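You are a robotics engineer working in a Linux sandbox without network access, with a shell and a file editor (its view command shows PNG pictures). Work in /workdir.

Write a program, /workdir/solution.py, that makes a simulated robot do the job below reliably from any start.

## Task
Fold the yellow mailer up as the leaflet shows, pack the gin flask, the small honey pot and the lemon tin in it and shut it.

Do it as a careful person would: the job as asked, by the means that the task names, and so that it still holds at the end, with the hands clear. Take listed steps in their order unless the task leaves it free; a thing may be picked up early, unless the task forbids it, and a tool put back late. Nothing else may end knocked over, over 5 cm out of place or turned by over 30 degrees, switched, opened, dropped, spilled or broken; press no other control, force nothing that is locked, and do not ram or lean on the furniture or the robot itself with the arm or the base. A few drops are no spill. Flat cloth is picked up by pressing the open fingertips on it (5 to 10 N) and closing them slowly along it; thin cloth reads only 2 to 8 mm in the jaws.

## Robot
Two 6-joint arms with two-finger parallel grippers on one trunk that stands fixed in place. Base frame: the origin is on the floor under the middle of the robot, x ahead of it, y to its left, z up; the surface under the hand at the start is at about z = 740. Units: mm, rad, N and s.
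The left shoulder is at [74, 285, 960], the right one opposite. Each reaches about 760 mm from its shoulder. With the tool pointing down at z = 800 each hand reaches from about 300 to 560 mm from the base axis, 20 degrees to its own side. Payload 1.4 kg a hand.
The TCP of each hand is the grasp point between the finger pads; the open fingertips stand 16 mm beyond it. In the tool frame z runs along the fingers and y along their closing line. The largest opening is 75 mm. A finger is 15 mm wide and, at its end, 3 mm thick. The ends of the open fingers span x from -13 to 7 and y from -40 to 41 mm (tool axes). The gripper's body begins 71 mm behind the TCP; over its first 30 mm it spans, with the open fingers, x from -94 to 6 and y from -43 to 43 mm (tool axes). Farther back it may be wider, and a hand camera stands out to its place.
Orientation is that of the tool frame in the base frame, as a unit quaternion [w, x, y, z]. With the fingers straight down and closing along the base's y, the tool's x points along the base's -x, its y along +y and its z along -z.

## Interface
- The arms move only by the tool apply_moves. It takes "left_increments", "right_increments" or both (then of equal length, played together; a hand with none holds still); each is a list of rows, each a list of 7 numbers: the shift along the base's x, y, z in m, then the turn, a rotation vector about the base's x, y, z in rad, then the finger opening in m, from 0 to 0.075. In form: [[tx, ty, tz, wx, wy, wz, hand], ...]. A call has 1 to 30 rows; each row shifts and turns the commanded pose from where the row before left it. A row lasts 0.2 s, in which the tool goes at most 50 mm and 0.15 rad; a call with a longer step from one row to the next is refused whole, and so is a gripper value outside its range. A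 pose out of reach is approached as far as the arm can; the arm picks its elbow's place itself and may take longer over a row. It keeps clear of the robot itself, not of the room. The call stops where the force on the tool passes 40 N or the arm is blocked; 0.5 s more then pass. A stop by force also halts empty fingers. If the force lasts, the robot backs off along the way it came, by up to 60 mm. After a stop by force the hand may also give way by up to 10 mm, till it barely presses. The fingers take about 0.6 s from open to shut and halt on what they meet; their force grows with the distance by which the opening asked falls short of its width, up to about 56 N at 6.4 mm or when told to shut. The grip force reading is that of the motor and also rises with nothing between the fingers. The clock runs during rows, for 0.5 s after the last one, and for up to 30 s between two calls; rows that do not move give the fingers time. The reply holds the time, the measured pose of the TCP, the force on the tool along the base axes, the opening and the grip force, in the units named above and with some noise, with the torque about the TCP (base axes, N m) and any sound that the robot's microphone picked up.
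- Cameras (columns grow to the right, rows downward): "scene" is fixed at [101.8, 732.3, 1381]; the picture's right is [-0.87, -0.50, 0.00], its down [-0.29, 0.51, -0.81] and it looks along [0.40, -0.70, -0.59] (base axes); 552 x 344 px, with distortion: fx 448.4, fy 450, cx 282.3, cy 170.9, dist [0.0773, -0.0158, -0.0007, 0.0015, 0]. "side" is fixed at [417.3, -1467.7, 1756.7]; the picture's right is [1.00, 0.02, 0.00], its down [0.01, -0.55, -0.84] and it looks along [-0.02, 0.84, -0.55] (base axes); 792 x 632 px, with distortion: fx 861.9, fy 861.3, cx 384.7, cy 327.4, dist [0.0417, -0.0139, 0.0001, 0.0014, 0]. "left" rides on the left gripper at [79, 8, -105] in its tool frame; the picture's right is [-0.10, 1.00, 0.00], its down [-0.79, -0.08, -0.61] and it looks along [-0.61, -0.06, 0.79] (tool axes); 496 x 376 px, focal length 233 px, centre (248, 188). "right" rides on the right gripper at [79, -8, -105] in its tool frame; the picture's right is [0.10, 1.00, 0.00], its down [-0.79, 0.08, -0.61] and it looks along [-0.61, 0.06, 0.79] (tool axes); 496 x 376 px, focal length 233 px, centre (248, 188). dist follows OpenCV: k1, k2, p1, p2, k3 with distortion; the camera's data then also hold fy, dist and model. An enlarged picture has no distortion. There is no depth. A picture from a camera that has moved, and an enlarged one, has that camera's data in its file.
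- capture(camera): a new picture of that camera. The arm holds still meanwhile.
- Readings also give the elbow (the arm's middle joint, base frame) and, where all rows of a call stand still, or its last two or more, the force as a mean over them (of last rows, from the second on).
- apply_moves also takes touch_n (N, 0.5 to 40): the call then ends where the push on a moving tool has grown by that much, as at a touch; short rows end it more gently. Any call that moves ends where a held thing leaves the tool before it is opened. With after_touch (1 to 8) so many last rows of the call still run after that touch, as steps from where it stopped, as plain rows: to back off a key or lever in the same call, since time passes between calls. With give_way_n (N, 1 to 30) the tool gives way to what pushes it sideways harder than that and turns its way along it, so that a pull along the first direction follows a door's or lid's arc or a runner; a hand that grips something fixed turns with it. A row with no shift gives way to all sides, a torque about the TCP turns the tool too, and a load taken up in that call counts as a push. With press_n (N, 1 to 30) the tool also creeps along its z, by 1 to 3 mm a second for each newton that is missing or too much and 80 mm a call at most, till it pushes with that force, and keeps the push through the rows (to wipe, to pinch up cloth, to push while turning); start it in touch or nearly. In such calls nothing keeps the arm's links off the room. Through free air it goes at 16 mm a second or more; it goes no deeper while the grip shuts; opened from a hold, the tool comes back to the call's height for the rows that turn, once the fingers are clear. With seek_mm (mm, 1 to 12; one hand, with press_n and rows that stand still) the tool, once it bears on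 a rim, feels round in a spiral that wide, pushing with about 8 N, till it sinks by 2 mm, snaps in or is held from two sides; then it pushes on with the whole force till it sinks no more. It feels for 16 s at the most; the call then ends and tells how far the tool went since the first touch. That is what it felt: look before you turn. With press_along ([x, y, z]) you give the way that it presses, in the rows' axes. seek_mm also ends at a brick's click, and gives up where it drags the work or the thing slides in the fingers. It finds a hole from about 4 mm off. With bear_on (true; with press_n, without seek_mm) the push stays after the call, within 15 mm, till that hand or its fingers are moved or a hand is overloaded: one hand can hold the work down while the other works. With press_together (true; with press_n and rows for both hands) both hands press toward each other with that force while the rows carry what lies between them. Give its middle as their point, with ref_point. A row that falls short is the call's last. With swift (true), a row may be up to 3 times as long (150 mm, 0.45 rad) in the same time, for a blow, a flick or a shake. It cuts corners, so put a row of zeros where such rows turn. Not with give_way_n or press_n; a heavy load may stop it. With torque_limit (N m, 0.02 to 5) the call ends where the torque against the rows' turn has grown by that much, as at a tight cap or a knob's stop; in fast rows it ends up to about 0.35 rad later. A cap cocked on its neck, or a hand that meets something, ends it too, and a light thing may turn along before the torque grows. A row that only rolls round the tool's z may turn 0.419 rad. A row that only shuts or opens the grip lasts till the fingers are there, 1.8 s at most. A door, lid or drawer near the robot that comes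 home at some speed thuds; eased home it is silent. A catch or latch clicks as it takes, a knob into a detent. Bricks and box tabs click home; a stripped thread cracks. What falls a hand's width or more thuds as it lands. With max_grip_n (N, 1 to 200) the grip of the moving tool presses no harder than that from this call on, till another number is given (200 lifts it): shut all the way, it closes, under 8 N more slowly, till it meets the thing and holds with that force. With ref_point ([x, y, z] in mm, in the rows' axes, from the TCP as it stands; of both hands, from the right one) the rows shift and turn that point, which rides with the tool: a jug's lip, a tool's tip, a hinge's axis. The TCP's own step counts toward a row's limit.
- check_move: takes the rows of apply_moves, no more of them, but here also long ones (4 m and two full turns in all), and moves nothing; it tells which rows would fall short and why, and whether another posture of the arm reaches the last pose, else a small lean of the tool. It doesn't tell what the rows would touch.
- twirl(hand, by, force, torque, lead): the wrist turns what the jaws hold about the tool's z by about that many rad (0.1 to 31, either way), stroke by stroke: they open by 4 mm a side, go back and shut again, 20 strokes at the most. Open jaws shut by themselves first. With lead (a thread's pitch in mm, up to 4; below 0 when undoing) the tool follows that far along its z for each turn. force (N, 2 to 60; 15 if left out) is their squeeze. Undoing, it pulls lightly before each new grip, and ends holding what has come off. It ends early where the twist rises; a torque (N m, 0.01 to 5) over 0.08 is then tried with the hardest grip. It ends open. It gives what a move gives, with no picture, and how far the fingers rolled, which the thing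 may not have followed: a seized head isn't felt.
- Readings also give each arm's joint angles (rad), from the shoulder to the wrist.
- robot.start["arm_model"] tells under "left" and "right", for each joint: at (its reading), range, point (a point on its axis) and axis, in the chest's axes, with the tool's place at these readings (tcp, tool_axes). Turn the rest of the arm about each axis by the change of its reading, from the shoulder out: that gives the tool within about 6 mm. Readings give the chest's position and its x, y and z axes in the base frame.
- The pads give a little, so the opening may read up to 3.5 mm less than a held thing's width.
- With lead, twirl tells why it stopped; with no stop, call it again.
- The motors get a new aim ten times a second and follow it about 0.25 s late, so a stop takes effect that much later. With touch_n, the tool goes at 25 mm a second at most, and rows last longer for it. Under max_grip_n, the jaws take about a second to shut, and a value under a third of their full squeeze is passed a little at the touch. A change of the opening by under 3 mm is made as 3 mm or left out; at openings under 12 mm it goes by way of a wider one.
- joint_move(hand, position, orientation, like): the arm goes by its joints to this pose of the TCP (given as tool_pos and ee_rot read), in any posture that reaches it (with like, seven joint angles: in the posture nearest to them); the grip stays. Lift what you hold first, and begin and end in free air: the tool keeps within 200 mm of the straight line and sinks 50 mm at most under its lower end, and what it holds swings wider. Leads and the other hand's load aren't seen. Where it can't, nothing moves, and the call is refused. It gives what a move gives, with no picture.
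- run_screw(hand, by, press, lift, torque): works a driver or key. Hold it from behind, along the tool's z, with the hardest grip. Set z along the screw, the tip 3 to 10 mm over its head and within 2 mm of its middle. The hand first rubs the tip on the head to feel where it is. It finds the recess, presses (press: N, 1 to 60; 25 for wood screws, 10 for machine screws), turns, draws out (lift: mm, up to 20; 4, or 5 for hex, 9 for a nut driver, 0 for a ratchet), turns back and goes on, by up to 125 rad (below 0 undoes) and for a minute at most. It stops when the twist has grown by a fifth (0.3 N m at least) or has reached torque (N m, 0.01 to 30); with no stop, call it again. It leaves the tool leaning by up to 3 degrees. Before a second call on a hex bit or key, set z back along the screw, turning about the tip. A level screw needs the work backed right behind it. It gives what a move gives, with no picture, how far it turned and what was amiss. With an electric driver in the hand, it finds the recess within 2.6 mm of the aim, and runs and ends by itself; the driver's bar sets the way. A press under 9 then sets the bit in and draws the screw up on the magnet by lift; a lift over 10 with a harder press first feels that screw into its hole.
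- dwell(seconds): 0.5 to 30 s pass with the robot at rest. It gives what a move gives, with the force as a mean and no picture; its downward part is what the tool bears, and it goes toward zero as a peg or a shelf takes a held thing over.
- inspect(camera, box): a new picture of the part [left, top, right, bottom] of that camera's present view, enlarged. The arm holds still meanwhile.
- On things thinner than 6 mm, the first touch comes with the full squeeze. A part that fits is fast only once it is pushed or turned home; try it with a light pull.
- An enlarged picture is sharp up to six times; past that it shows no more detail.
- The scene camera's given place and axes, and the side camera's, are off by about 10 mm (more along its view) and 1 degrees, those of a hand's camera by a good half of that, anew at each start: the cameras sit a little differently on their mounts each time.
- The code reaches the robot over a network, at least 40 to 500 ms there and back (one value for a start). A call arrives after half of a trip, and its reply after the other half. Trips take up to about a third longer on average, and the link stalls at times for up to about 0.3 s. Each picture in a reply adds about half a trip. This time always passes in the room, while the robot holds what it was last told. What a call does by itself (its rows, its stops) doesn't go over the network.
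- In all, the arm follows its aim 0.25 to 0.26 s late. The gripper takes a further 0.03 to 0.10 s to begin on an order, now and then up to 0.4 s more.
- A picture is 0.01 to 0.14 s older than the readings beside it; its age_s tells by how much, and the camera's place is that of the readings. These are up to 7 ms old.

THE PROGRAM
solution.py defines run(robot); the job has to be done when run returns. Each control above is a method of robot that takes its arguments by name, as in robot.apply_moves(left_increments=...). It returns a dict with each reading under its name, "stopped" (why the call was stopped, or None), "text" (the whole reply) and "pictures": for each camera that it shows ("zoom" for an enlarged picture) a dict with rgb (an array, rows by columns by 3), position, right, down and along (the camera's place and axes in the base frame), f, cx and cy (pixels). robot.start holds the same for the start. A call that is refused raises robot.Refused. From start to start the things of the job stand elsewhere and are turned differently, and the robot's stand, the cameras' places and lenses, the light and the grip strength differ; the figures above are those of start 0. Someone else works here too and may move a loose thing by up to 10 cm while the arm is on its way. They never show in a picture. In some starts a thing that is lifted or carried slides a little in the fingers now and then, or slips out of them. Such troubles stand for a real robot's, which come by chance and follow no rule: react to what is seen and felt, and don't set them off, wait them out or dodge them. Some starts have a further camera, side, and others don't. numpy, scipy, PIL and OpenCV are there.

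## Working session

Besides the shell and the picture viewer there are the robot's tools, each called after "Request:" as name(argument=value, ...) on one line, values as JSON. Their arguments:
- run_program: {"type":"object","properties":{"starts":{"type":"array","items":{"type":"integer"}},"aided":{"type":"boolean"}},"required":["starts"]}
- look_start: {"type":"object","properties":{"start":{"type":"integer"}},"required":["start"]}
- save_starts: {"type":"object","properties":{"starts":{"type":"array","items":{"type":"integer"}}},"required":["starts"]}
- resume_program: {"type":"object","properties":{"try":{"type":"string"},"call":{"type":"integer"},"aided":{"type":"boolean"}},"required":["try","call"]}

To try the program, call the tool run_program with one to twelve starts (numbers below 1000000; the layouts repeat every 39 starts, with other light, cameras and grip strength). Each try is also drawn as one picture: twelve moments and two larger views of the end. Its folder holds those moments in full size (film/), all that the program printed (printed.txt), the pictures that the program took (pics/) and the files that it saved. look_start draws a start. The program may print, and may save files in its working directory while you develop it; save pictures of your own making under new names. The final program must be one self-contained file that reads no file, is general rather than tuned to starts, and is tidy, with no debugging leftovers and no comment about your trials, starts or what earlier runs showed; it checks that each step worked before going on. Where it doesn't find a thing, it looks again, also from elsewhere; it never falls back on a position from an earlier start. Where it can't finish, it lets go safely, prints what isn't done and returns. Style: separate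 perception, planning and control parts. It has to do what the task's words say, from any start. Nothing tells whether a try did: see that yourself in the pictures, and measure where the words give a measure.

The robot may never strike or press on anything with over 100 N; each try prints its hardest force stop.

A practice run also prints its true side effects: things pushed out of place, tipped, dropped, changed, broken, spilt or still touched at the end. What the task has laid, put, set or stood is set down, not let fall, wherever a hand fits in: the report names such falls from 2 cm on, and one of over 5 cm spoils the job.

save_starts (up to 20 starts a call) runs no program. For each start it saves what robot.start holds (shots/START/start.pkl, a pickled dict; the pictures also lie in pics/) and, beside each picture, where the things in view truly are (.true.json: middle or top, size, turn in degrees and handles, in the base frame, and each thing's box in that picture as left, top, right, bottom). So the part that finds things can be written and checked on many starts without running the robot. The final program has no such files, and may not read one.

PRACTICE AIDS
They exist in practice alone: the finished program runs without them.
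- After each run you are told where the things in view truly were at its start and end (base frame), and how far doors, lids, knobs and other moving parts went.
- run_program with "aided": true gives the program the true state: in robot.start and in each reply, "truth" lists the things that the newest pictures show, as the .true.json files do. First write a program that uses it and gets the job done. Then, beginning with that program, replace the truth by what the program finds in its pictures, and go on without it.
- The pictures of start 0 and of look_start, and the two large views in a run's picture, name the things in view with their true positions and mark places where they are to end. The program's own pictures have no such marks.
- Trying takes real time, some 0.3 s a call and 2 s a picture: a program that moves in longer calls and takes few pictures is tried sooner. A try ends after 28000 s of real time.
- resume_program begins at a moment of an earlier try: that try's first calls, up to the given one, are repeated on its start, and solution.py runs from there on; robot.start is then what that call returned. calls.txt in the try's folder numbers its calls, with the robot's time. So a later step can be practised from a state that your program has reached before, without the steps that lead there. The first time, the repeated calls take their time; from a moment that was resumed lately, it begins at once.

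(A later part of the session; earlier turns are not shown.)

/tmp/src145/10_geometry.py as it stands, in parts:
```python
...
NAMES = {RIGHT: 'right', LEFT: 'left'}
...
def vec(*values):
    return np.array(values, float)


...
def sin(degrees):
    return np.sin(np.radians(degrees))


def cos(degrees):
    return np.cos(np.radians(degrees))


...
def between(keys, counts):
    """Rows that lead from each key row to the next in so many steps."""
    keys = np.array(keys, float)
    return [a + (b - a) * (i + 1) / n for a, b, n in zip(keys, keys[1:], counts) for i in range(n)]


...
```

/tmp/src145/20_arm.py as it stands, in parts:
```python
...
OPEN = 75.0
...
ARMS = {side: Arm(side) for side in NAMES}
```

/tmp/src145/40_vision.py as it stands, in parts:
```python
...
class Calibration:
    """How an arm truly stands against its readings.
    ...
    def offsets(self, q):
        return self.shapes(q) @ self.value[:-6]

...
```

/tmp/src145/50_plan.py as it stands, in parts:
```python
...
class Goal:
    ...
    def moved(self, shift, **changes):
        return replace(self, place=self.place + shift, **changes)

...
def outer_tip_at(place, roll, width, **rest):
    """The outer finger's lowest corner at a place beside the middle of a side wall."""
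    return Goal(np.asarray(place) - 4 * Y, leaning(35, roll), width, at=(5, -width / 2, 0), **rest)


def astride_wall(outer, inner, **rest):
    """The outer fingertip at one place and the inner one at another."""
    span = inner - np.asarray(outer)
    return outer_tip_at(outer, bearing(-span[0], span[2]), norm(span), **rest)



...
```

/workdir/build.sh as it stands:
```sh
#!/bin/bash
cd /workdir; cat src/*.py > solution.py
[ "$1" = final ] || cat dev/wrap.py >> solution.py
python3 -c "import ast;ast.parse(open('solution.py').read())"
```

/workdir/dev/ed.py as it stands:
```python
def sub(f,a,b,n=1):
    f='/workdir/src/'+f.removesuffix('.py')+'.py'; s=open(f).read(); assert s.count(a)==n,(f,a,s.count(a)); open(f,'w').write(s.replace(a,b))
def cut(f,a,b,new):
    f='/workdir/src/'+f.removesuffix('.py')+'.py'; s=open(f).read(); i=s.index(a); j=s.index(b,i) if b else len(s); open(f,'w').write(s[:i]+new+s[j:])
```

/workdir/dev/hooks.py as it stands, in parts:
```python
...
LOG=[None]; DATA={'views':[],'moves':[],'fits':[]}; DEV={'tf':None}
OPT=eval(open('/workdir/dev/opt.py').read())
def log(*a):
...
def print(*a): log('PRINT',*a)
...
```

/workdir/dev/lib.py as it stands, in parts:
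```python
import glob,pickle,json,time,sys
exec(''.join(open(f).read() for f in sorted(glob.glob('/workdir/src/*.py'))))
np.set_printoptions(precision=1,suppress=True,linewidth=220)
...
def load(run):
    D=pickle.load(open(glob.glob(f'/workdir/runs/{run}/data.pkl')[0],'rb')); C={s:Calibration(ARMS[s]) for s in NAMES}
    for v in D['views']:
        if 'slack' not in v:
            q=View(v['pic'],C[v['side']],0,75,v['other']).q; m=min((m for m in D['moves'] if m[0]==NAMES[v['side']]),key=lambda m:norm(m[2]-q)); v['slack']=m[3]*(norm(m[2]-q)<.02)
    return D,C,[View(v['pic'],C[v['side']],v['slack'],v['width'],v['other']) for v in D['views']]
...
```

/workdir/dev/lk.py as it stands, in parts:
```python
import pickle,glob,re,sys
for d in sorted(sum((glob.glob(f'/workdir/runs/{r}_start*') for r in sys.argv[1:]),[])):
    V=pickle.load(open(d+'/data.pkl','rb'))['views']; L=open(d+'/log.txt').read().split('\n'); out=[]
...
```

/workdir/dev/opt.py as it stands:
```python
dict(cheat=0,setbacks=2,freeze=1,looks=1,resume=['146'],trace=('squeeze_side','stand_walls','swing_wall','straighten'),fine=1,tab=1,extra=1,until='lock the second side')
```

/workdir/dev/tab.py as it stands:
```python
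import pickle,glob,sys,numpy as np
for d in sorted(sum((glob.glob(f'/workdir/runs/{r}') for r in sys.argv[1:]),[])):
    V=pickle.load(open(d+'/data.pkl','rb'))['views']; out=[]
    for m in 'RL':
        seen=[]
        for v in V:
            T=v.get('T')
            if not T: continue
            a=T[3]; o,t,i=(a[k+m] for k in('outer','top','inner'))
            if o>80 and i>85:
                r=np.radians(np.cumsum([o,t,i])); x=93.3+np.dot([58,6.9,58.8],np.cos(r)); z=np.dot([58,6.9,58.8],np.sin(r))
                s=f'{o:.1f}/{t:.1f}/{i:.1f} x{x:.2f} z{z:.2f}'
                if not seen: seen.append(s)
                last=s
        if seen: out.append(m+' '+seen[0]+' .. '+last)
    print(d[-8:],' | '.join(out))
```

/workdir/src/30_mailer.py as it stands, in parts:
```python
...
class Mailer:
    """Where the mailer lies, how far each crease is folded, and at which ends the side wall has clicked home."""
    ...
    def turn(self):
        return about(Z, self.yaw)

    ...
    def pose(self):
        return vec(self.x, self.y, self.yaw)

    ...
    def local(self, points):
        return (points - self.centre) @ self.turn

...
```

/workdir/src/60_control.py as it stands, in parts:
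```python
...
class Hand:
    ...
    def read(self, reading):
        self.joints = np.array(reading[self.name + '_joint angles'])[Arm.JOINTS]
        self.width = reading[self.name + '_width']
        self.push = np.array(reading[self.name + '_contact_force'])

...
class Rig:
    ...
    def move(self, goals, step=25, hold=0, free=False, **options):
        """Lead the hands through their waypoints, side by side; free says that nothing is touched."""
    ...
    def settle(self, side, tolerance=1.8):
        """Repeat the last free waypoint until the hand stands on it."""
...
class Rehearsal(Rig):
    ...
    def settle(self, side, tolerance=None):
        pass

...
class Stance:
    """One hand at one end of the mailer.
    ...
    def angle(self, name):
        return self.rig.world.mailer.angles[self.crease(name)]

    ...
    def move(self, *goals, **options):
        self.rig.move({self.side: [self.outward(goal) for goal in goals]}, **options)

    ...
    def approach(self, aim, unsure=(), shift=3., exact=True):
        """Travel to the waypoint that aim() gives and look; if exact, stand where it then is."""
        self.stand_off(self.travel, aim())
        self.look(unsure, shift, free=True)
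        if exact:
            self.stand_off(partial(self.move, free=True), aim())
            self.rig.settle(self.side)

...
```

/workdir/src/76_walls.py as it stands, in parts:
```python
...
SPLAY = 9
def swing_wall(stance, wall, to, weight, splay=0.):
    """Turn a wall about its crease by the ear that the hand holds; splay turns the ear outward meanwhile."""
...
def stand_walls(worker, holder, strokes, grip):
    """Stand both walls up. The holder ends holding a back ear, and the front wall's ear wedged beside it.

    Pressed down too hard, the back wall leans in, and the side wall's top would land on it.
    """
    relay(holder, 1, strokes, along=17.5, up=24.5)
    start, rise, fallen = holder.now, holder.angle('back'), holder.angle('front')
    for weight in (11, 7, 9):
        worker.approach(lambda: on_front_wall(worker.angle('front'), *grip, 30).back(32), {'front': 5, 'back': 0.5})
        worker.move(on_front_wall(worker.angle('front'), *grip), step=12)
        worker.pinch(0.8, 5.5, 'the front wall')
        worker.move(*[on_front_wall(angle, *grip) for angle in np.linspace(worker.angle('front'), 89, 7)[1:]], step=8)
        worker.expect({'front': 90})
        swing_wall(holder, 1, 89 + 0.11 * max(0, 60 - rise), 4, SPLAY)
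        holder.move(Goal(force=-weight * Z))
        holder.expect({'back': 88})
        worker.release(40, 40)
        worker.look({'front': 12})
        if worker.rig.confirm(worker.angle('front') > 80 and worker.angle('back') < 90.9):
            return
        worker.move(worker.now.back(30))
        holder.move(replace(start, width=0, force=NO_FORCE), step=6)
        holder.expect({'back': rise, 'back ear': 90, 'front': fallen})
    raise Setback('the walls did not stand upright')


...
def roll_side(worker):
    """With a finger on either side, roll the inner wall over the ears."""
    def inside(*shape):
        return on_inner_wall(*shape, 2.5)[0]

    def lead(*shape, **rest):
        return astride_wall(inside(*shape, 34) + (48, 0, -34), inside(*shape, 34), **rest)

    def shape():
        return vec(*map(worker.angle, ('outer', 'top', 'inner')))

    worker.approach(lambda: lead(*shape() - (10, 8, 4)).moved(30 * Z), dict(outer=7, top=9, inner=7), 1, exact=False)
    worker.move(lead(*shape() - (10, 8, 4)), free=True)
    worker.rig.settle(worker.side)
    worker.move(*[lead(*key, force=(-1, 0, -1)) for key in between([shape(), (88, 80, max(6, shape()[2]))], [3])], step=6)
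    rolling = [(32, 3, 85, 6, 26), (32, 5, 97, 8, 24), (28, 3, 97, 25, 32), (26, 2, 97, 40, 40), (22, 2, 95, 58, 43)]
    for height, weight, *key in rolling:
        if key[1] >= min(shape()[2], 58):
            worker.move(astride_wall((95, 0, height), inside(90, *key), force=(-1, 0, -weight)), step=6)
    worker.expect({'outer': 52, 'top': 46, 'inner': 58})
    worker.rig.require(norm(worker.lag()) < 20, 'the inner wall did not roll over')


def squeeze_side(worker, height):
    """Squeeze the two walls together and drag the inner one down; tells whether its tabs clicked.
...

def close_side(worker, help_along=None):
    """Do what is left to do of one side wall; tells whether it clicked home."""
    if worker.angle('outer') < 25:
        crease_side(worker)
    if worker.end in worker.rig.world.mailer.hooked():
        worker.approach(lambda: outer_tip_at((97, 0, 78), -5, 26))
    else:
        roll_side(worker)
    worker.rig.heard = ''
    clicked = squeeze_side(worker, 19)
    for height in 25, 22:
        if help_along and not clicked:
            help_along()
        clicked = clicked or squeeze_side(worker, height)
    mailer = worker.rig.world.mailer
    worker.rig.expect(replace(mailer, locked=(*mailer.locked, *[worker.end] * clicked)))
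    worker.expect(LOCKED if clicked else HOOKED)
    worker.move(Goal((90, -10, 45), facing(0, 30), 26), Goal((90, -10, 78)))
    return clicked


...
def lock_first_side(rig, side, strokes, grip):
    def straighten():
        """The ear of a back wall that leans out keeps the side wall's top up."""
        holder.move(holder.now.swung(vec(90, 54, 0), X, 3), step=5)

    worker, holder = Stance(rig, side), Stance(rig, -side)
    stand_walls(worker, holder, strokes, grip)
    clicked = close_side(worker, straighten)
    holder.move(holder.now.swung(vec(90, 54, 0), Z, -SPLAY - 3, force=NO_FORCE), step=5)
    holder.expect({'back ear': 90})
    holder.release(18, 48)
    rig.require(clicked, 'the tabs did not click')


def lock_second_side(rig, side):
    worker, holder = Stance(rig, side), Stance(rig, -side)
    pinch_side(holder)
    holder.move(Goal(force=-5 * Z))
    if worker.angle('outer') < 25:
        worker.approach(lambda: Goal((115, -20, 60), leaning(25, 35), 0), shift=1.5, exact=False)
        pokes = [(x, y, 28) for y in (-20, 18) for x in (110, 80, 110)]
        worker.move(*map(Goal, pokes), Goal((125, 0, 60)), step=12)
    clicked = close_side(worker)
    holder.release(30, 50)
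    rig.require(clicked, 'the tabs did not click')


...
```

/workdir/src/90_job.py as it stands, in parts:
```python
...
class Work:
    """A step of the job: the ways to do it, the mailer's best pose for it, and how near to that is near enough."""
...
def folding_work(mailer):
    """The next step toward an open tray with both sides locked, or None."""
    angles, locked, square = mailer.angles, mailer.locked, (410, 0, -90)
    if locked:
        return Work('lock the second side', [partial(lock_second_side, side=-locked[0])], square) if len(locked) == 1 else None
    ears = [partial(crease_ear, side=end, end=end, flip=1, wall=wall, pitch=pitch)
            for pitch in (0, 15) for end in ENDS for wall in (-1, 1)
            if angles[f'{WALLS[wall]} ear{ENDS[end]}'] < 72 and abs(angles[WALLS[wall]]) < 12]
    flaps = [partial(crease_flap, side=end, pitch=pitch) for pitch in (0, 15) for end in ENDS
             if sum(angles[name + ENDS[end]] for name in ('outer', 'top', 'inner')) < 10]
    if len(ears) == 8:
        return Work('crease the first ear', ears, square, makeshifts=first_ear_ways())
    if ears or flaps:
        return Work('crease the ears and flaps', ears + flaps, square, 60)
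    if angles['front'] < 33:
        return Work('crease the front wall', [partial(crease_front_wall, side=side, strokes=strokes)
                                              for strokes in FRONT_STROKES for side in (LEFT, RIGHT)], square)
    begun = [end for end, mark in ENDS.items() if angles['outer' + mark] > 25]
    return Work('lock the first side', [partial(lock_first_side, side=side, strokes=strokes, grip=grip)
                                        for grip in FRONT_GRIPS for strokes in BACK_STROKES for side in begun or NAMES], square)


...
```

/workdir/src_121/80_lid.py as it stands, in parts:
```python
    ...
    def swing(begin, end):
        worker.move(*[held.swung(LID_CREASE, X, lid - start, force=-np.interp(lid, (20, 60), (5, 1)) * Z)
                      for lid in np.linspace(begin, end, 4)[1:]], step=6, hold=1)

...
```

```bash
cd /workdir && cat runs/149_start190/log.txt | grep -v "tab x" | sed -n '/ 469 /,$p' | cut -c1-190 | head -30; grep -E " 42[3-7] " runs/149_start190/log.txt | cut -c1-150; python3 - <<'E'
import pickle
V=pickle.load(open('/workdir/runs/149_start190/data.pkl','rb'))['views']
for i,v in enumerate(V[:8]):
    print(i,v['n'],v['who'][:25],'T',{k:round(v['T'][3][k],1) for k in('front','back','topR','back earL')},'M',{k:round(v['M'][3][k],1) for k in('front','back')})
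E
ls runs/149_start190/film
```

```text
  . 469 squeeze_ r 93,0,21 lag -3,-0,3 w9.9 
  . 470 squeeze_ r 92,-1,21 lag -2,1,3 w25.9  tR=54.3 iR=114.6
PRINT Setback while trying to lock the first side: a move would meet the counter with its left hand.
   at ['lock_first_side:2291', 'move:1812', 'move:1525', 'check:1539'] front=90 back=82 feR=90 beR=90 oR=90 tR=55 iR=108 feL=96 beL=83 tL=15 iL=5
 482 v5 STOCK q0.92 [387.  -1. -89.] err[-1. -1. -0.] tR=58/43 iR=106/66 tL=21/15 | front=48 back=46 feR=90 beR=86 oR=50 tR=43 iR=66 feL=93 beL=83 tL=15 iL=5 
482 DO slide_by_ear s=1 e=1 f=1 w=-1 p=10 p=[410.   0. -90.] 0.3s
  485 v6 look pinch_ear r q0.87/132 d[1.7 0.4 0.2] tip[-0.4  0.   0.2] err[ 0.6 -0.6  0.1] beR=79/86 tR=57/43 iR=107/66
  492 v7 look drag r q0.86/110 d[ 1.  15.3  0.1] tip[0. 0. 0.] err[ 1.6 -3.  -0.1] tR=55/45 iR=107/67
  494 v8 look drag r q0.86/111 d[-1.1 11.9 -0.5] tip[0. 0. 0.] err[ 0.7 -3.4 -0. ] tR=53/45 iR=108/67
 500 v10 STOCK q0.91 [424.   2. -91.] err[-0.6 -1.3 -0.2] beR=75/83 | front=45 back=45 feR=90 beR=83 oR=41 tR=45 iR=67 feL=93 beL=83 tL=15 iL=5 
500 DO lock_first_side s=1 s=[(44, 26), (48, 60), (52, 90)] g=[55 25] 0.2s
  502 v11 look pinch_ear r q0.64/107 d[1.  0.8 0.2] tip[0. 0. 0.] err[ 0.5 -0.5  0. ] beR=72/83 tR=51/45
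  . 506 swing_wa r 99,59,45 lag -1,-11,-12 w2.1 box -58,17,-1 front=44.8 back=47.3 beR=73.8 oR=-0.1 tR=25.0 iR=64.7 feL=92.6 oL=0.0
  507 v12 look relay r q0.33/57 d[ 5.   4.1 -4.1] tip[0. 0. 0.] err[ 58.4 -15.8   0.8] back=60/47 beR=90/74 oR=39/-0 tR=51/25
PRINT Setback while trying to lock the first side: the mailer is not as expected.
   at ['lock_first_side:2289', 'stand_walls:2178', 'relay:2160', 'look:1809'] front=45 back=47 feR=90 beR=74 tR=25 iR=65 feL=93 beL=83 tL=15 iL=5
END calls 507 cpu 4 clock None
  . 423 stand_wa r 56,-54,42 lag -1,-1,0 w2.6  front=87.5
  . 424 swing_wa l -95,38,23 lag 0,-5,-6 w2.2  front=89.1 feL=92.3 beL=80.8
  . 425 stand_wa l -95,37,21 lag 1,-3,-4 w2.1  oL=1.0
  . 426 stand_wa r 56,-54,42 lag -1,-1,0 w39.6 
  . 427 stand_wa r 73,-57,78 lag -2,1,-0 w39.6 
0 411 pinch_ear:2096<relay:2154 T {'front': 82.0, 'back': 82.0, 'topR': 73.3, 'back earL': 79.7} M {'front': 83, 'back': 83}
1 418 stand_walls:2181<lock_fir T {'front': 81.9, 'back': 82.0, 'topR': 73.3, 'back earL': 88.9} M {'front': np.float64(84.1), 'back': np.float64(80.5)}
2 428 stand_walls:2190<lock_fir T {'front': 89.6, 'back': 82.1, 'topR': 73.3, 'back earL': 81.0} M {'front': 90, 'back': 88}
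3 430 close_side:2261<lock_firs T {'front': 89.6, 'back': 82.1, 'topR': 73.3, 'back earL': 81.2} M {'front': np.float64(87.3), 'back': np.float64(82.1)}
4 481 take_stock:1959<take_stoc T {'front': 47.5, 'back': 46.5, 'topR': 42.7, 'back earL': 83.0} M {'front': 83, 'back': 83}
5 482 take_stock:1959<take_stoc T {'front': 47.5, 'back': 46.5, 'topR': 42.7, 'back earL': 83.0} M {'front': 83, 'back': 83}
6 485 pinch_ear:2096<slide_by_e T {'front': 47.5, 'back': 46.5, 'topR': 42.7, 'back earL': 83.0} M {'front': np.float64(47.4), 'back': np.float64(47.1)}
7 492 drag:2111<slide_by_ear:21 T {'front': 46.6, 'back': 44.7, 'topR': 45.2, 'back earL': 83.0} M {'front': np.float64(47.8), 'back': np.float64(45.4)}
00_0s.png
01_50s.png
02_78s.png
03_131s.png
04_203s.png
05_254s.png
06_351s.png
07_441s.png
08_621s.png
09_862s.png
10_956s.png
11_1111s.png
```

```bash
cd /workdir && sed -n '/^def on_ear/,/^def on_inner/p' src/50_plan.py; sed -n '/^def tool/,/^def facing/p' src/50_plan.py; python3 - <<'E'
import pickle,cv2,numpy as np
V=pickle.load(open('/workdir/runs/149_start190/data.pkl','rb'))['views']
im=[cv2.imdecode(V[i]['pic']['rgb'],1)[...,::-1] for i in (1,2,3)]
f=cv2.imread('/workdir/runs/149_start190/film/09_862s.png')
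print(f.shape)
cv2.imwrite('/workdir/v/a.png',np.hstack(im))
E
```

```text
def on_ear(wall, rise, fold, pitch, along=26, up=24):
    """A pinch on the upright ear of the front (-1) or back (1) wall, which has risen by some degrees."""
    place = (90 + up * cos(fold), wall * (54 + along * cos(rise) - up * sin(rise)), along * sin(rise) + up * cos(rise))
    return Goal(place, facing(0, pitch), 30, at=-2 * Z)


def on_front_wall(rise, x, slant, width=None):
    """A pinch on the front wall's free edge, with the hand slanted toward the wall's end."""
    return on_panel('front', {'front': rise}, (x, -96, 0), (-sin(slant), cos(slant)), (1, 0), width=width)


def on_inner_wall(outer, top, inner, radius, gap=CARD / 2):
(400, 640, 3)
```

View /workdir/v/a.png

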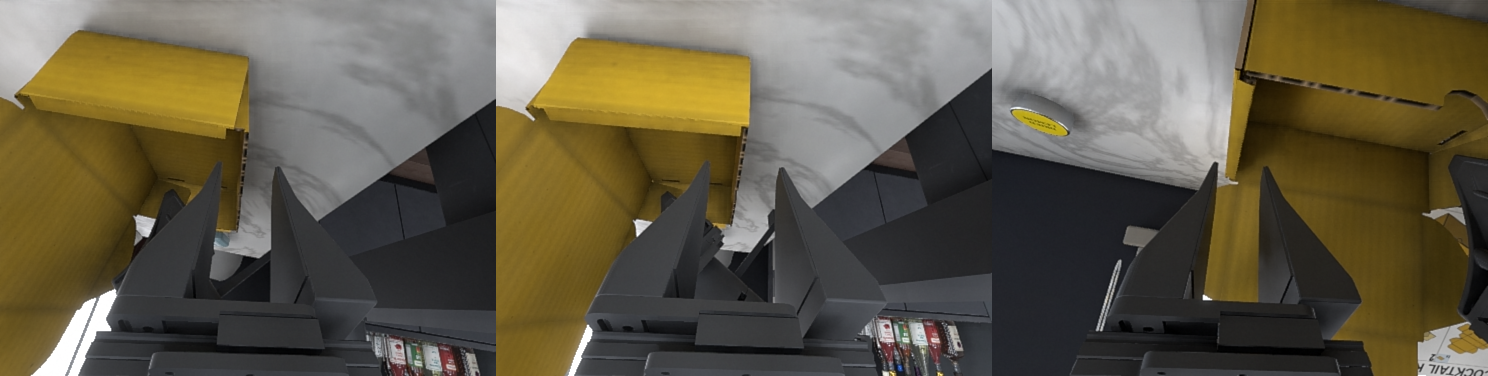

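```bash
cd /workdir && cat > dev/wg.py <<'E'
import pickle,glob,sys,numpy as np
src=''.join(open(f).read() for f in sorted(glob.glob('/workdir/src/*.py'))); exec(src)
for d in sorted(sum((glob.glob(f'/workdir/runs/{r}_start*') for r in sys.argv[1:]),[])):
    D=pickle.load(open(d+'/data.pkl','rb')); V=D['views']
    for i,v in enumerate(V):
        if v['who'].startswith('stand_walls') and v['T'] and v['T'][3]['back']>70 and v['M'][3]['back']>85 and i+1<len(V):
            h=-v['side']; c=[c for c in D['cmd'] if c[1]==h and c[0]<=v['n']][-1]
            cal=Calibration(ARMS[h]); cal.value=[u for u in V[:i] if u['side']==h][-1]['cal']
            cal2=[u for u in V[i:] if u['side']==h]
            if cal2: cal.value=cal2[0]['cal']
            q=c[4]+cal.offsets(c[4]); p,R=ARMS[h].pose(q); T=Mailer(*v['T']); P=T.local(p); Rl=T.turn.T@R
            a=T.angles; b=a['back']; f=a['front']; pitch=np.degrees(np.arctan2(Rl[1,2],-Rl[2,2]))
            dy,dz=P[1]-54,P[2]; along=dy*cos(b)+dz*sin(b); up=-dy*sin(b)+dz*cos(b)
            corner=np.array([P[0],-54+49*sin(f)-39*cos(f),49*cos(f)+39*sin(f)]); gap=(corner-P)@Rl[:,0]-6
            cam=P+Rl@vec(86,0,-130)
            print(d[-12:].replace('_start',':'),'LR'[h>0],f"f{f:.1f} b{b:.1f} seen{V[i+1]['M'][3]['back']:.1f} x{abs(P[0]):.0f} along{along:.1f} up{up:.1f} pitch{pitch:.1f} rel{pitch-b+90:.1f} gap{gap:.1f} camz{cam[2]:.0f} lag",(c[8]@T.turn).round(),f"fe{a['front ear'+'LR'[h>0]]:.0f} be{a['back ear'+'LR'[h>0]]:.0f}")
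E
OMP_NUM_THREADS=1 python3 dev/wg.py 145 146 148 149
```

```text
145:159 R f88.3 b87.2 seen85.3 x93 along16.3 up26.5 pitch49.2 rel52.0 gap-1.3 camz36 lag [-1.  2. -1.] fe90 be81
145:160 L f88.6 b85.5 seen84.0 x92 along15.6 up24.2 pitch49.5 rel54.0 gap0.1 camz35 lag [ 2.  0. -1.] fe90 be81
145:162 R f88.5 b87.9 seen88.3 x91 along16.5 up26.9 pitch47.7 rel49.8 gap-0.7 camz40 lag [-1.  1.  1.] fe90 be81
145:171 R f88.0 b87.6 seen86.3 x91 along16.7 up24.9 pitch48.9 rel51.3 gap-0.2 camz37 lag [-0.  0. -0.] fe89 be80
145:181 L f89.2 b87.9 seen89.6 x93 along20.7 up23.5 pitch53.9 rel56.0 gap0.5 camz28 lag [-1. -2. -4.] fe91 be81
145:189 R f88.1 b88.9 seen89.0 x91 along14.8 up23.9 pitch48.8 rel49.9 gap-1.5 camz35 lag [1. 0. 2.] fe89 be81
145:191 R f88.7 b92.6 seen53.0 x86 along18.8 up24.3 pitch49.6 rel47.0 gap-1.3 camz35 lag [ 1. -0. -1.] fe90 be80
145:191 R f88.8 b90.2 seen88.5 x85 along22.6 up22.4 pitch54.8 rel54.6 gap0.5 camz26 lag [ 2. -4. -8.] fe90 be80
145:193 L f89.1 b85.3 seen86.8 x92 along13.7 up23.4 pitch49.4 rel54.1 gap-0.5 camz34 lag [3. 1. 3.] fe90 be81
146:156 L f88.4 b85.0 seen85.8 x96 along15.8 up24.7 pitch48.3 rel53.3 gap1.1 camz39 lag [5. 3. 0.] fe90 be80
146:157 L f88.5 b88.1 seen89.4 x90 along16.7 up23.4 pitch48.8 rel50.7 gap0.8 camz38 lag [2. 1. 0.] fe91 be82
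146:158 L f88.4 b86.1 seen86.0 x92 along13.9 up26.6 pitch48.3 rel52.2 gap-2.1 camz37 lag [0. 3. 2.] fe89 be80
146:161 L f88.9 b85.7 seen86.3 x90 along13.8 up25.1 pitch49.3 rel53.6 gap-1.7 camz34 lag [1. 3. 3.] fe89 be81
146:163 R f88.4 b87.6 seen86.9 x95 along16.1 up23.0 pitch49.1 rel51.5 gap0.5 camz36 lag [-1. -0.  0.] fe90 be80
146:164 L f88.2 b87.2 seen87.7 x90 along15.6 up24.6 pitch48.8 rel51.6 gap-0.4 camz37 lag [2. 1. 1.] fe90 be81
146:165 L f88.4 b85.8 seen85.5 x93 along14.9 up24.8 pitch48.6 rel52.8 gap-0.2 camz37 lag [ 2.  1. -1.] fe91 be81
146:166 L f88.9 b84.4 seen85.6 x89 along13.6 up28.8 pitch48.7 rel54.3 gap-2.8 camz36 lag [-1.  2.  1.] fe90 be82
146:167 L f89.5 b83.4 seen86.4 x91 along12.8 up23.4 pitch49.4 rel56.0 gap-0.4 camz34 lag [2. 1. 3.] fe90 be82
146:167 L f88.9 b85.0 seen86.4 x89 along17.2 up23.3 pitch51.9 rel56.9 gap0.5 camz31 lag [-0. -1. -2.] fe96 be81
146:168 L f88.3 b87.7 seen88.3 x90 along13.9 up26.6 pitch49.4 rel51.7 gap-3.6 camz33 lag [-0.  3.  3.] fe90 be81
146:190 R f48.3 b89.3 seen59.6 x90 along17.4 up21.2 pitch48.5 rel49.2 gap9.3 camz37 lag [ 0. -0. -0.] fe89 be78
146:190 R f48.6 b89.5 seen59.6 x90 along18.6 up20.8 pitch49.1 rel49.6 gap9.7 camz37 lag [0. 0. 0.] fe89 be79
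146:190 R f48.7 b89.6 seen59.6 x90 along18.3 up21.3 pitch49.0 rel49.4 gap9.1 camz37 lag [-1.  0. -1.] fe89 be79
146:190 L f88.3 b83.5 seen86.3 x94 along17.3 up23.6 pitch50.5 rel57.0 gap2.2 camz35 lag [-0. -0. -1.] fe89 be81
146:192 L f88.2 b88.3 seen86.6 x91 along15.3 up24.2 pitch48.1 rel49.8 gap-0.4 camz38 lag [-0.  1.  2.] fe90 be82
148:168 L f88.6 b86.0 seen86.9 x89 along12.6 up23.3 pitch49.0 rel53.0 gap-1.6 camz33 lag [1. 2. 3.] fe90 be81
149:190 L f89.6 b82.1 seen82.1 x94 along17.8 up22.6 pitch53.9 rel61.8 gap1.6 camz27 lag [ 1. -3. -4.] fe93 be81
```

```bash
cd /workdir && awk '/DO lock_first/{c++} c==2' runs/146_start167/log.txt | cut -c1-200 | head -30; grep -n "STOCK" runs/146_start167/log.txt | sed -n '9,12p' | cut -c1-200
```

```text
391 DO lock_first_side s=1 s=[(45, 43), (52, 90)] g=[55 25] 0.1s
  394 v84 look pinch_ear l q0.93/92 d[ 0.2  0.8 -0.3] tip[-0.1 -0.2  0.1] err[ 0.3  0.1 -0.7] iR=63/58
  401 v85 look stand_wall r q0.84/156 d[ 0.1 -3.   0.3] tip[-0.2  0.5  0.3] err[ 2.3 -2.8  0.1] iR=63/58
  . 404 stand_wa r 56,-81,32 lag -1,1,1 w30.4 box -2,3,-0 front=50 back=41 feR=82 beR=77 oR=51 tR=42 iR=58 feL=89 beL=90
  . 405 stand_wa r 56,-80,33 lag -1,-0,0 w2.4 
  . 406 stand_wa r 54,-54,44 lag 1,-1,-2 w2.4  front=88 feR=84 oR=49
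  . 408 stand_wa l -95,33,19 lag -1,1,-0 w2.0  beL=81
  . 409 stand_wa r 54,-58,44 lag 1,3,-2 w40.5 box -4,6,2 oR=45 tR=45 iR=60
  . 410 stand_wa r 70,-55,78 lag 2,-0,0 w40.5 
  411 v86 look stand_wall r q0.89/154 d[-2.1  3.6  1.9] tip[0. 0. 0.] err[ 2.3 -2.1  0.2] tR=52/44
  414 v87 look roll_side r q0.73/120 d[-0.3 -0.4  0.1] tip[0.6 0.8 0.4] err[ 1.  -1.6  0.6] iR=54/60
  . 417 roll_sid r 79,7,41 lag 9,-7,-17 w59.0 box -1,2,-0 back=86 feR=88 beR=113 oR=70 tR=42 iR=75
  . 418 roll_sid r 74,22,58 lag 6,-22,-34 w35.2 box -5,8,3 feR=89 beR=132 oR=87 tR=3 iR=108 feL=86 beL=79
PRINT Setback while trying to lock the first side: the inner wall did not roll over.
   at ['lock_first_side:2267', 'roll_side:2231', 'require:1671'] front=89 back=86 feR=89 beR=132 oR=87 tR=3 iR=108 feL=86 beL=79 tL=16
 430 v89 STOCK q0.94 [412.  -0. -88.] err[ 0.5 -1.1 -0.2] beR=89/96 tR=18/5 iR=54/68 | front=49 back=42 feR=90 beR=96 oR=52 tR=5 iR=68 feL=92 beL=80 tL=16 
33: 198 v53 STOCK q0.97 [406. -49. -90.] err[-1.5 -0.4  0.1]  | feR=95 beR=90 tR=17 iR=3 feL=96 beL=96 
37: 214 v57 STOCK q0.97 [406. -50. -90.] err[-1.1 -1.3  0.1]  | feR=95 beR=90 tR=17 iR=3 feL=96 beL=96 tL=16 
44: 248 v64 STOCK q0.97 [407. -49. -91.] err[-0.7 -0.3 -0. ]  | front=45 feR=90 beR=90 tR=17 iR=3 feL=90 beL=96 tL=16 
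106: 342 v73 STOCK q0.96 [389. -50. -87.] err[-0.7 -1.  -0.2] tR=69/75 iR=59/104 | front=82 back=82 feR=90 beR=90 oR=90 tR=75 iR=104 feL=93 beL=83 tL=16 
```

```bash
cd /workdir
python3 - <<'E'
exec(open('/workdir/dev/ed.py').read())
sub('76_walls',"swing_wall(holder, 1, 89 + 0.11 * max(0, 60 - rise), 4, SPLAY)","swing_wall(holder, 1, 89, weight - 2, SPLAY)")
cut('76_walls','''    worker.approach(lambda: lead(*shape() - (10, 8, 4))''','''    rolling = [''','''    unsure = dict(outer=7, top=9, inner=7)
    if worker.angle('inner') < 25:
        worker.approach(lambda: lead(*shape() - (10, 8, 4)).moved(30 * Z), unsure, 1, exact=False)
        worker.move(lead(*shape() - (10, 8, 4)), free=True)
        worker.rig.settle(worker.side)
        worker.move(*[lead(*key, force=(-1, 0, -1)) for key in between([shape(), (88, 80, max(6, shape()[2]))], [3])], step=6)
    else:
        worker.approach(lambda: outer_tip_at((168, 0, 66), 35, OPEN), unsure, 1)
        worker.move(*[outer_tip_at((x, 0, 28), 35, OPEN) for x in (142, 96)], step=8)
        worker.move(astride_wall((95, 0, 28), inside(90, 62, 62, 40), force=(-1, 0, -2)), step=6)
''')
sub('76_walls','"""With a finger on either side, roll the inner wall over the ears."""','''"""With a finger on either side, roll the inner wall over the ears.

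    One that has been rolled before hangs over them, so the outer wall is first pushed upright with the jaws wide open.
    """''')
cut('76_walls',"    clicked = squeeze_side(worker, 19)\n","    mailer = worker.rig.world.mailer\n","    clicked = any(squeeze_side(worker, height) for height in (20, 25))\n")
sub('76_walls',"def close_side(worker, help_along=None):","def close_side(worker):")
cut('76_walls',"    def straighten():","    worker, holder = Stance(rig, side), Stance(rig, -side)\n    stand_walls","")
sub('76_walls',"close_side(worker, straighten)","close_side(worker)")
sub('90_job',"""    return Work('lock the first side', [partial(lock_first_side, side=side, strokes=strokes, grip=grip)
                                        for grip in FRONT_GRIPS for strokes in BACK_STROKES for side in begun or NAMES], square)""",
"""    choices = itertools.product(FRONT_GRIPS, BACK_STROKES[-1:] if begun else BACK_STROKES, begun or NAMES)
    return Work('lock the first side', [partial(lock_first_side, side=side, strokes=strokes, grip=grip)
                                        for grip, strokes, side in choices], square)""")
open('dev/opt.py','w').write("dict(cheat=0,setbacks=1,freeze=1,looks=1,resume=['146'],trace=('squeeze_side','stand_walls','swing_wall','roll_side'),fine=1.5,extra=1,until='lock the second side')")
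E
./build.sh && OMP_NUM_THREADS=1 timeout 250 python3 dev/sim.py q 12 2>&1 | tail -3 | cut -c1-250
```

```text
12 rows 5670 cpu 5 n 23 slides 4 parks 1 [402.   0. -90.] 
```

Request:
resume_program(try="146_start190", call=408, aided=true)

```text
start 190: the program ran to its end; ended at 1018 s after 51 calls; force stops 0; side effects: none; picture: runs/150_start190/film.png
truly, at the start (base frame, mm): yellow mailer middle [385.0, -103.0, 741.0], turned -74.0 degrees; gin flask middle [371.0, 342.0, 751.0], turned -63.0 degrees; yellow mailer inside top [389.0, -101.0, 743.0], turned -74.0 degrees; small honey pot middle [493.0, -355.0, 756.0], turned -174.0 degrees; lemon tin middle [539.0, -272.0, 749.0], turned -101.0 degrees; yellow mailer left inner wall middle [333.0, 76.0, 741.0], turned to 0.0 degrees (shut 90.0, open 0.0); yellow mailer left wall top middle [342.0, 46.0, 741.0], turned to 0.0 degrees (shut 90.0, open 0.0); yellow mailer left outer wall middle [351.0, 15.0, 741.0], turned to -0.0 degrees (shut 90.0, open 0.0); yellow mailer left front ear middle [275.0, -17.0, 741.0], turned to -0.0 degrees (shut 90.0, open 0.0); yellow mailer left back ear middle [432.0, 29.0, 741.0], turned to 0.0 degrees (shut 90.0, open 0.0); yellow mailer right front ear middle [339.0, -235.0, 741.0], turned to -0.0 degrees (shut 90.0, open 0.0); yellow mailer left lid wing middle [515.0, 43.0, 741.0], turned to 0.0 degrees (shut 90.0, open 0.0); yellow mailer front wall middle [306.0, -126.0, 741.0], turned to 0.0 degrees (shut 90.0, open 0.0); yellow mailer back wall middle [465.0, -79.0, 741.0], turned to -0.0 degrees (shut 90.0, open 0.0); yellow mailer right outer wall middle [420.0, -220.0, 741.0], turned to -0.0 degrees (shut 90.0, open 0.0);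 yellow mailer right wall top middle [429.0, -251.0, 741.0], turned to 0.0 degrees (shut 90.0, open 0.0)
truly, at the end (base frame, mm): yellow mailer middle [392.0, 14.0, 741.0], turned -83.0 degrees; gin flask middle [371.0, 342.0, 751.0], turned -63.0 degrees; yellow mailer inside top [396.0, 14.0, 743.0], turned -83.0 degrees; small honey pot middle [493.0, -355.0, 756.0], turned -174.0 degrees; lemon tin middle [539.0, -272.0, 749.0], turned -101.0 degrees; yellow mailer right inner wall middle [405.0, -88.0, 803.0], turned to 64.3 degrees (shut 90.0, open 0.0); yellow mailer left front ear middle [328.0, 94.0, 778.0], turned to 96.2 degrees (shut 90.0, open 0.0); yellow mailer right wall top middle [408.0, -115.0, 790.0], turned to 45.0 degrees (shut 90.0, open 0.0); yellow mailer left outer wall middle [377.0, 135.0, 742.0], turned to 0.6 degrees (shut 90.0, open 0.0); yellow mailer right front ear middle [349.0, -82.0, 778.0], turned to 89.8 degrees (shut 90.0, open 0.0); yellow mailer left back ear middle [436.0, 108.0, 778.0], turned to 92.7 degrees (shut 90.0, open 0.0); yellow mailer right outer wall middle [406.0, -97.0, 764.0], turned to 50.9 degrees (shut 90.0, open 0.0); yellow mailer right back ear middle [458.0, -70.0, 778.0], turned to 87.6 degrees (shut 90.0, open 0.0); yellow mailer left wall top middle [373.0, 167.0, 743.0], turned to 15.0 degrees (shut 90.0, open 0.0); yellow mailer left inner wall middle [370.0, 197.0, 754.0], turned to 4.9 degrees (shut 90.0, open 0.0); yellow mailer front wall middle [320.0, 5.0, 763.0], turned to 49.1 degrees (shut 90.0, open 0.0)
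truly, parts that move: yellow mailer left inner wall turns from 90 (shut) to 0 (open) degrees: 0 at the start, 0 to 4.9 on the way, 4.9 at the end; yellow mailer left wall top turns from 90 (shut) to 0 (open) degrees: 0 at the start, 0 to 15 on the way, 15 at the end; yellow mailer left outer wall turns from 90 (shut) to 0 (open) degrees: -0 at the start, -0 to 1.3 on the way, 0.6 at the end; yellow mailer left front ear turns from 90 (shut) to 0 (open) degrees: -0 at the start, -0 to 97.5 on the way, 96.2 at the end; yellow mailer left back ear turns from 90 (shut) to 0 (open) degrees: 0 at the start, 0 to 93 on the way, 92.7 at the end; yellow mailer right front ear turns from 90 (shut) to 0 (open) degrees: -0 at the start, -0 to 90.5 on the way, 89.8 at the end; yellow mailer left lid wing turns from 90 (shut) to 0 (open) degrees: 0 at the start, 0 to 1 on the way, 0.9 at the end; yellow mailer front wall turns from 90 (shut) to 0 (open) degrees: 0 at the start, 0 to 89.2 on the way, 49.1 at the end
```

Request:
resume_program(try="146_start167", call=391, aided=true)

```text
start 167: the program ran to its end; ended at 983 s after 55 calls; force stops 0; side effects: none; picture: runs/151_start167/film.png
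truly, at the start (base frame, mm): yellow mailer middle [362.0, -7.0, 741.0], turned -117.0 degrees; gin flask middle [366.0, 239.0, 751.0], turned -101.0 degrees; yellow mailer inside top [366.0, -9.0, 743.0], turned -117.0 degrees; small honey pot middle [551.0, -395.0, 756.0], turned 159.0 degrees; lemon tin middle [415.0, -273.0, 749.0], turned 69.0 degrees; yellow mailer left front ear middle [340.0, 131.0, 741.0], turned to -0.0 degrees (shut 90.0, open 0.0); yellow mailer right inner wall middle [278.0, -174.0, 741.0], turned to 0.0 degrees (shut 90.0, open 0.0); yellow mailer right back ear middle [384.0, -145.0, 741.0], turned to 0.0 degrees (shut 90.0, open 0.0); yellow mailer front wall middle [288.0, 30.0, 741.0], turned to 0.0 degrees (shut 90.0, open 0.0); yellow mailer right wall top middle [293.0, -146.0, 741.0], turned to 0.0 degrees (shut 90.0, open 0.0); yellow mailer right outer wall middle [307.0, -117.0, 741.0], turned to -0.0 degrees (shut 90.0, open 0.0); yellow mailer left outer wall middle [417.0, 102.0, 741.0], turned to -0.0 degrees (shut 90.0, open 0.0); yellow mailer left wall top middle [431.0, 131.0, 741.0], turned to 0.0 degrees (shut 90.0, open 0.0); yellow mailer right lid wing middle [463.0, -173.0, 741.0], turned to 0.0 degrees (shut 90.0, open 0.0); yellow mailer left inner wall middle [446.0, 160.0, 741.0], turned to 0.0 degrees (shut 90.0, open 0.0); yellow mailer right front ear middle [238.0, -72.0, 741.0], turned to -0.0 degrees (shut 90.0, open 0.0)
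truly, at the end (base frame, mm): yellow mailer middle [399.0, -13.0, 741.0], turned -93.0 degrees; gin flask middle [380.0, 370.0, 751.0], turned -107.0 degrees; yellow mailer inside top [403.0, -13.0, 743.0], turned -93.0 degrees; small honey pot middle [551.0, -395.0, 756.0], turned 159.0 degrees; lemon tin middle [365.0, -383.0, 749.0], turned 70.0 degrees; yellow mailer right wall top middle [393.0, -103.0, 800.0], turned to 74.9 degrees (shut 90.0, open 0.0); yellow mailer left front ear middle [370.0, 77.0, 772.0], turned to 94.0 degrees (shut 90.0, open 0.0); yellow mailer left back ear middle [439.0, 73.0, 772.0], turned to 93.3 degrees (shut 90.0, open 0.0); yellow mailer right inner wall middle [394.0, -99.0, 773.0], turned to 104.1 degrees (shut 90.0, open 0.0); yellow mailer right outer wall middle [393.0, -106.0, 771.0], turned to 89.7 degrees (shut 90.0, open 0.0); yellow mailer right front ear middle [359.0, -101.0, 772.0], turned to 89.9 degrees (shut 90.0, open 0.0); yellow mailer left outer wall middle [406.0, 109.0, 742.0], turned to 0.5 degrees (shut 90.0, open 0.0); yellow mailer right back ear middle [428.0, -105.0, 772.0], turned to 90.0 degrees (shut 90.0, open 0.0); yellow mailer right lid wing middle [462.0, -120.0, 851.0], turned to 0.0 degrees (shut 90.0, open 0.0); yellow mailer left wall top middle [408.0, 141.0, 743.0], turned to 15.5 degrees (shut 90.0, open 0.0); yellow mailer left lid wing middle [475.0, 86.0, 851.0], turned to 0.2 degrees (shut 90.0, open 0.0)
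truly, parts that move: yellow mailer left front ear turns from 90 (shut) to 0 (open) degrees: -0 at the start, -0 to 172 on the way, 94 at the end; yellow mailer right inner wall turns from 90 (shut) to 0 (open) degrees: 0 at the start, 0 to 113.1 on the way, 104.1 at the end; yellow mailer right back ear turns from 90 (shut) to 0 (open) degrees: 0 at the start, 0 to 172 on the way, 90 at the end; yellow mailer front wall turns from 90 (shut) to 0 (open) degrees: 0 at the start, 0 to 92.5 on the way, 88.4 at the end; yellow mailer right wall top turns from 90 (shut) to 0 (open) degrees: 0 at the start, 0 to 87.8 on the way, 74.9 at the end; yellow mailer right outer wall turns from 90 (shut) to 0 (open) degrees: -0 at the start, -0.1 to 90.5 on the way, 89.7 at the end; yellow mailer left outer wall turns from 90 (shut) to 0 (open) degrees: -0 at the start, -0 to 3.9 on the way, 0.5 at the end; yellow mailer left wall top turns from 90 (shut) to 0 (open) degrees: 0 at the start, 0 to 40.3 on the way, 15.5 at the end
```

```bash
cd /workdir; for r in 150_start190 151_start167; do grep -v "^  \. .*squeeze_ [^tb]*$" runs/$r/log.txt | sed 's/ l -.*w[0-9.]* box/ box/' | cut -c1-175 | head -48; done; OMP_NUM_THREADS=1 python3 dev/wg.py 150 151
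```

```text
RESUME /workdir/runs/146_start190/s408.pkl 0.0020
408 DO lock_first_side s=1 s=[(45, 43), (52, 90)] g=[55 25] 0.1s
  411 v0 look pinch_ear l q0.75/158 d[ 0.8  0.2 -0.3] tip[ 0.   0.1 -1.1] err[-0.5 -1.4 -0.4] tL=21/15
  418 v1 look stand_wall r q0.94/160 d[-2.7 -0.1  1.1] tip[ 0.9 -0.1 -0.1] err[ 0.6 -2.9  0. ] tL=20/15
  . 421 stand_wa r 57,-61,40 lag -2,1,2 w30.2 box -1,3,-0 front=81.9 back=82.0 feR=89.8 beR=89.8 oR=89.7 tR=73.3 iR=105.7 feL=95.3 beL=88.8 tL=15.0 iL=4.8
  . 422 stand_wa r 56,-60,40 lag -1,0,1 w2.5 
  . 423 stand_wa r 56,-53,42 lag -1,-2,-0 w2.5  front=87.5
  . 424 swing_wa l -96,39,22 lag 1,-5,-5 w2.2  front=89.0 feL=92.8 beL=80.7
  . 425 stand_wa l -97,38,21 lag 2,-4,-4 w2.1 
  . 426 stand_wa r 56,-53,43 lag -1,-1,-1 w39.5 
  . 427 stand_wa r 74,-56,79 lag -2,1,-1 w39.5 
  428 v2 look stand_wall r q0.91/142 d[-1.4  0.7 -0.5] tip[0. 0. 0.] err[-0.7 -2.2 -0.3] tL=20/15
  430 v3 look close_side r q0.75/97 d[0.3 1.1 0.2] tip[-0.1 -0.1 -0.1] err[-0.3 -0.1  0.5] tL=20/15
  . 432 squeeze_ r 86,1,22 lag -2,-1,-0 w25.5 box -1,0,0
  . 434 squeeze_ r 88,0,23 lag 1,-0,-1 w8.9  tR=68.0 iR=112.0
  . 444 squeeze_ r 84,-2,24 lag -0,2,3 w26.0  tR=66.3 iR=96.1
  . 446 squeeze_ r 89,-1,27 lag 1,1,0 w8.8  tR=64.6 iR=115.3
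  . 449 squeeze_ r 89,-6,21 lag 1,6,6 w9.7  tR=66.2 iR=113.6
  . 453 squeeze_ r 91,-6,18 lag -1,6,9 w9.7  tR=67.7
  . 455 squeeze_ r 89,-1,23 lag 1,1,4 w25.7  tR=64.6 iR=103.4
PRINT Setback while trying to lock the first side: the tabs did not click.
   at ['lock_first_side:2295', 'require:1676'] front=49 back=48 feR=90 beR=88 oR=51 tR=45 iR=64 feL=96 beL=93 tL=15 iL=5
END calls 459 cpu 1 clock 1018.2
RESUME /workdir/runs/146_start167/s391.pkl 0.0000
391 DO lock_first_side s=1 s=[(45, 43), (52, 90)] g=[55 25] 0.2s
  394 v0 look pinch_ear l q0.92/93 d[-0.1  1.  -0.2] tip[ 0.1 -0.2  0.1] err[-0.1  0.3 -0.6] iR=63/58
  400 v1 look stand_wall r q0.84/159 d[-0.8 -4.   0.1] tip[0.2 0.6 0.5] err[ 3.1 -3.5  0. ] iR=63/58
  . 402 stand_wa r 54,-80,34 lag 1,0,-1 w30.4 box -3,3,-0 front=50.2 back=41.1 feR=82.0 beR=76.6 oR=51.3 tR=42.0 iR=57.7 feL=88.8 beL=90.0 tL=15.5 iL=2.0
  . 403 stand_wa r 54,-80,34 lag 1,-0,-1 w2.4 
  . 404 stand_wa r 53,-54,44 lag 2,-1,-2 w2.4  front=87.2 feR=84.1
  . 405 swing_wa l -96,34,19 lag 1,1,1 w2.0  beL=81.2
  . 406 stand_wa l -96,34,19 lag 1,1,1 w2.0 
  . 407 stand_wa r 56,-65,41 lag -1,10,1 w40.3 box -5,6,3 oR=44.7 tR=45.6 iR=61.5
  . 408 stand_wa r 71,-55,80 lag 1,-0,-2 w40.5  back=86.6
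  409 v2 look stand_wall r q0.90/155 d[-2.9  4.   2.4] tip[0. 0. 0.] err[ 2.2 -1.5 -0.3] tR=52/46
  411 v3 look roll_side r q0.79/120 d[-0.3 -0.1  0.1] tip[0.6 0.2 0.3] err[ 2.  -1.6  0.5] iR=56/62
  . 415 roll_sid r 73,-0,48 lag -6,1,3 w75.0 box -2,1,-1 feR=87.0 beR=86.1 oR=65.9
  . 416 roll_sid r 76,-2,36 lag -1,2,2 w44.0  feR=89.3 beR=89.2 oR=83.3 tR=57.5 iR=73.4
  . 417 roll_sid r 80,-2,22 lag 0,2,2 w30.8  oR=89.1 tR=68.0 iR=89.2
  . 418 squeeze_ r 84,-2,22 lag -0,2,-0 w26.0  tR=70.1 iR=94.3
419 STOP in row 2 (right hand): the held thing left the tool; the commanded  [] squeeze_side:2255<close_side:2274<lock_first_side:2291
  . 421 squeeze_ r 88,1,24 lag 2,-1,-2 w9.0  tR=67.7 iR=112.3 feL=87.2
  . 424 squeeze_ r 90,-2,18 lag -0,2,5 w10.1  tR=73.0 iR=107.1
  . 427 squeeze_ r 90,-4,12 lag -1,4,11 w9.9  tR=74.5
  . 433 squeeze_ r 87,0,30 lag 3,-0,-2 w8.8  tR=71.3 iR=108.8
  . 436 squeeze_ r 89,-3,24 lag 1,3,3 w9.9  tR=74.0 iR=106.1
  . 440 squeeze_ r 89,-5,19 lag 1,5,9 w9.7  tR=75.6 iR=104.6
PRINT Setback while trying to lock the first side: the tabs did not click.
   at ['lock_first_side:2295', 'require:1676'] front=88 back=82 feR=90 beR=90 oR=90 tR=75 iR=104 feL=94 beL=93 tL=16
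END calls 446 cpu 1 clock 983.4
150:190 L f89.2 b82.7 seen82.7 x95 along19.3 up22.5 pitch54.0 rel61.3 gap2.5 camz28 lag [ 2. -4. -4.] fe93 be81
151:167 L f88.3 b86.6 seen87.8 x89 along16.9 up22.7 pitch49.9 rel53.3 gap0.8 camz34 lag [1. 1. 1.] fe87 be80
```

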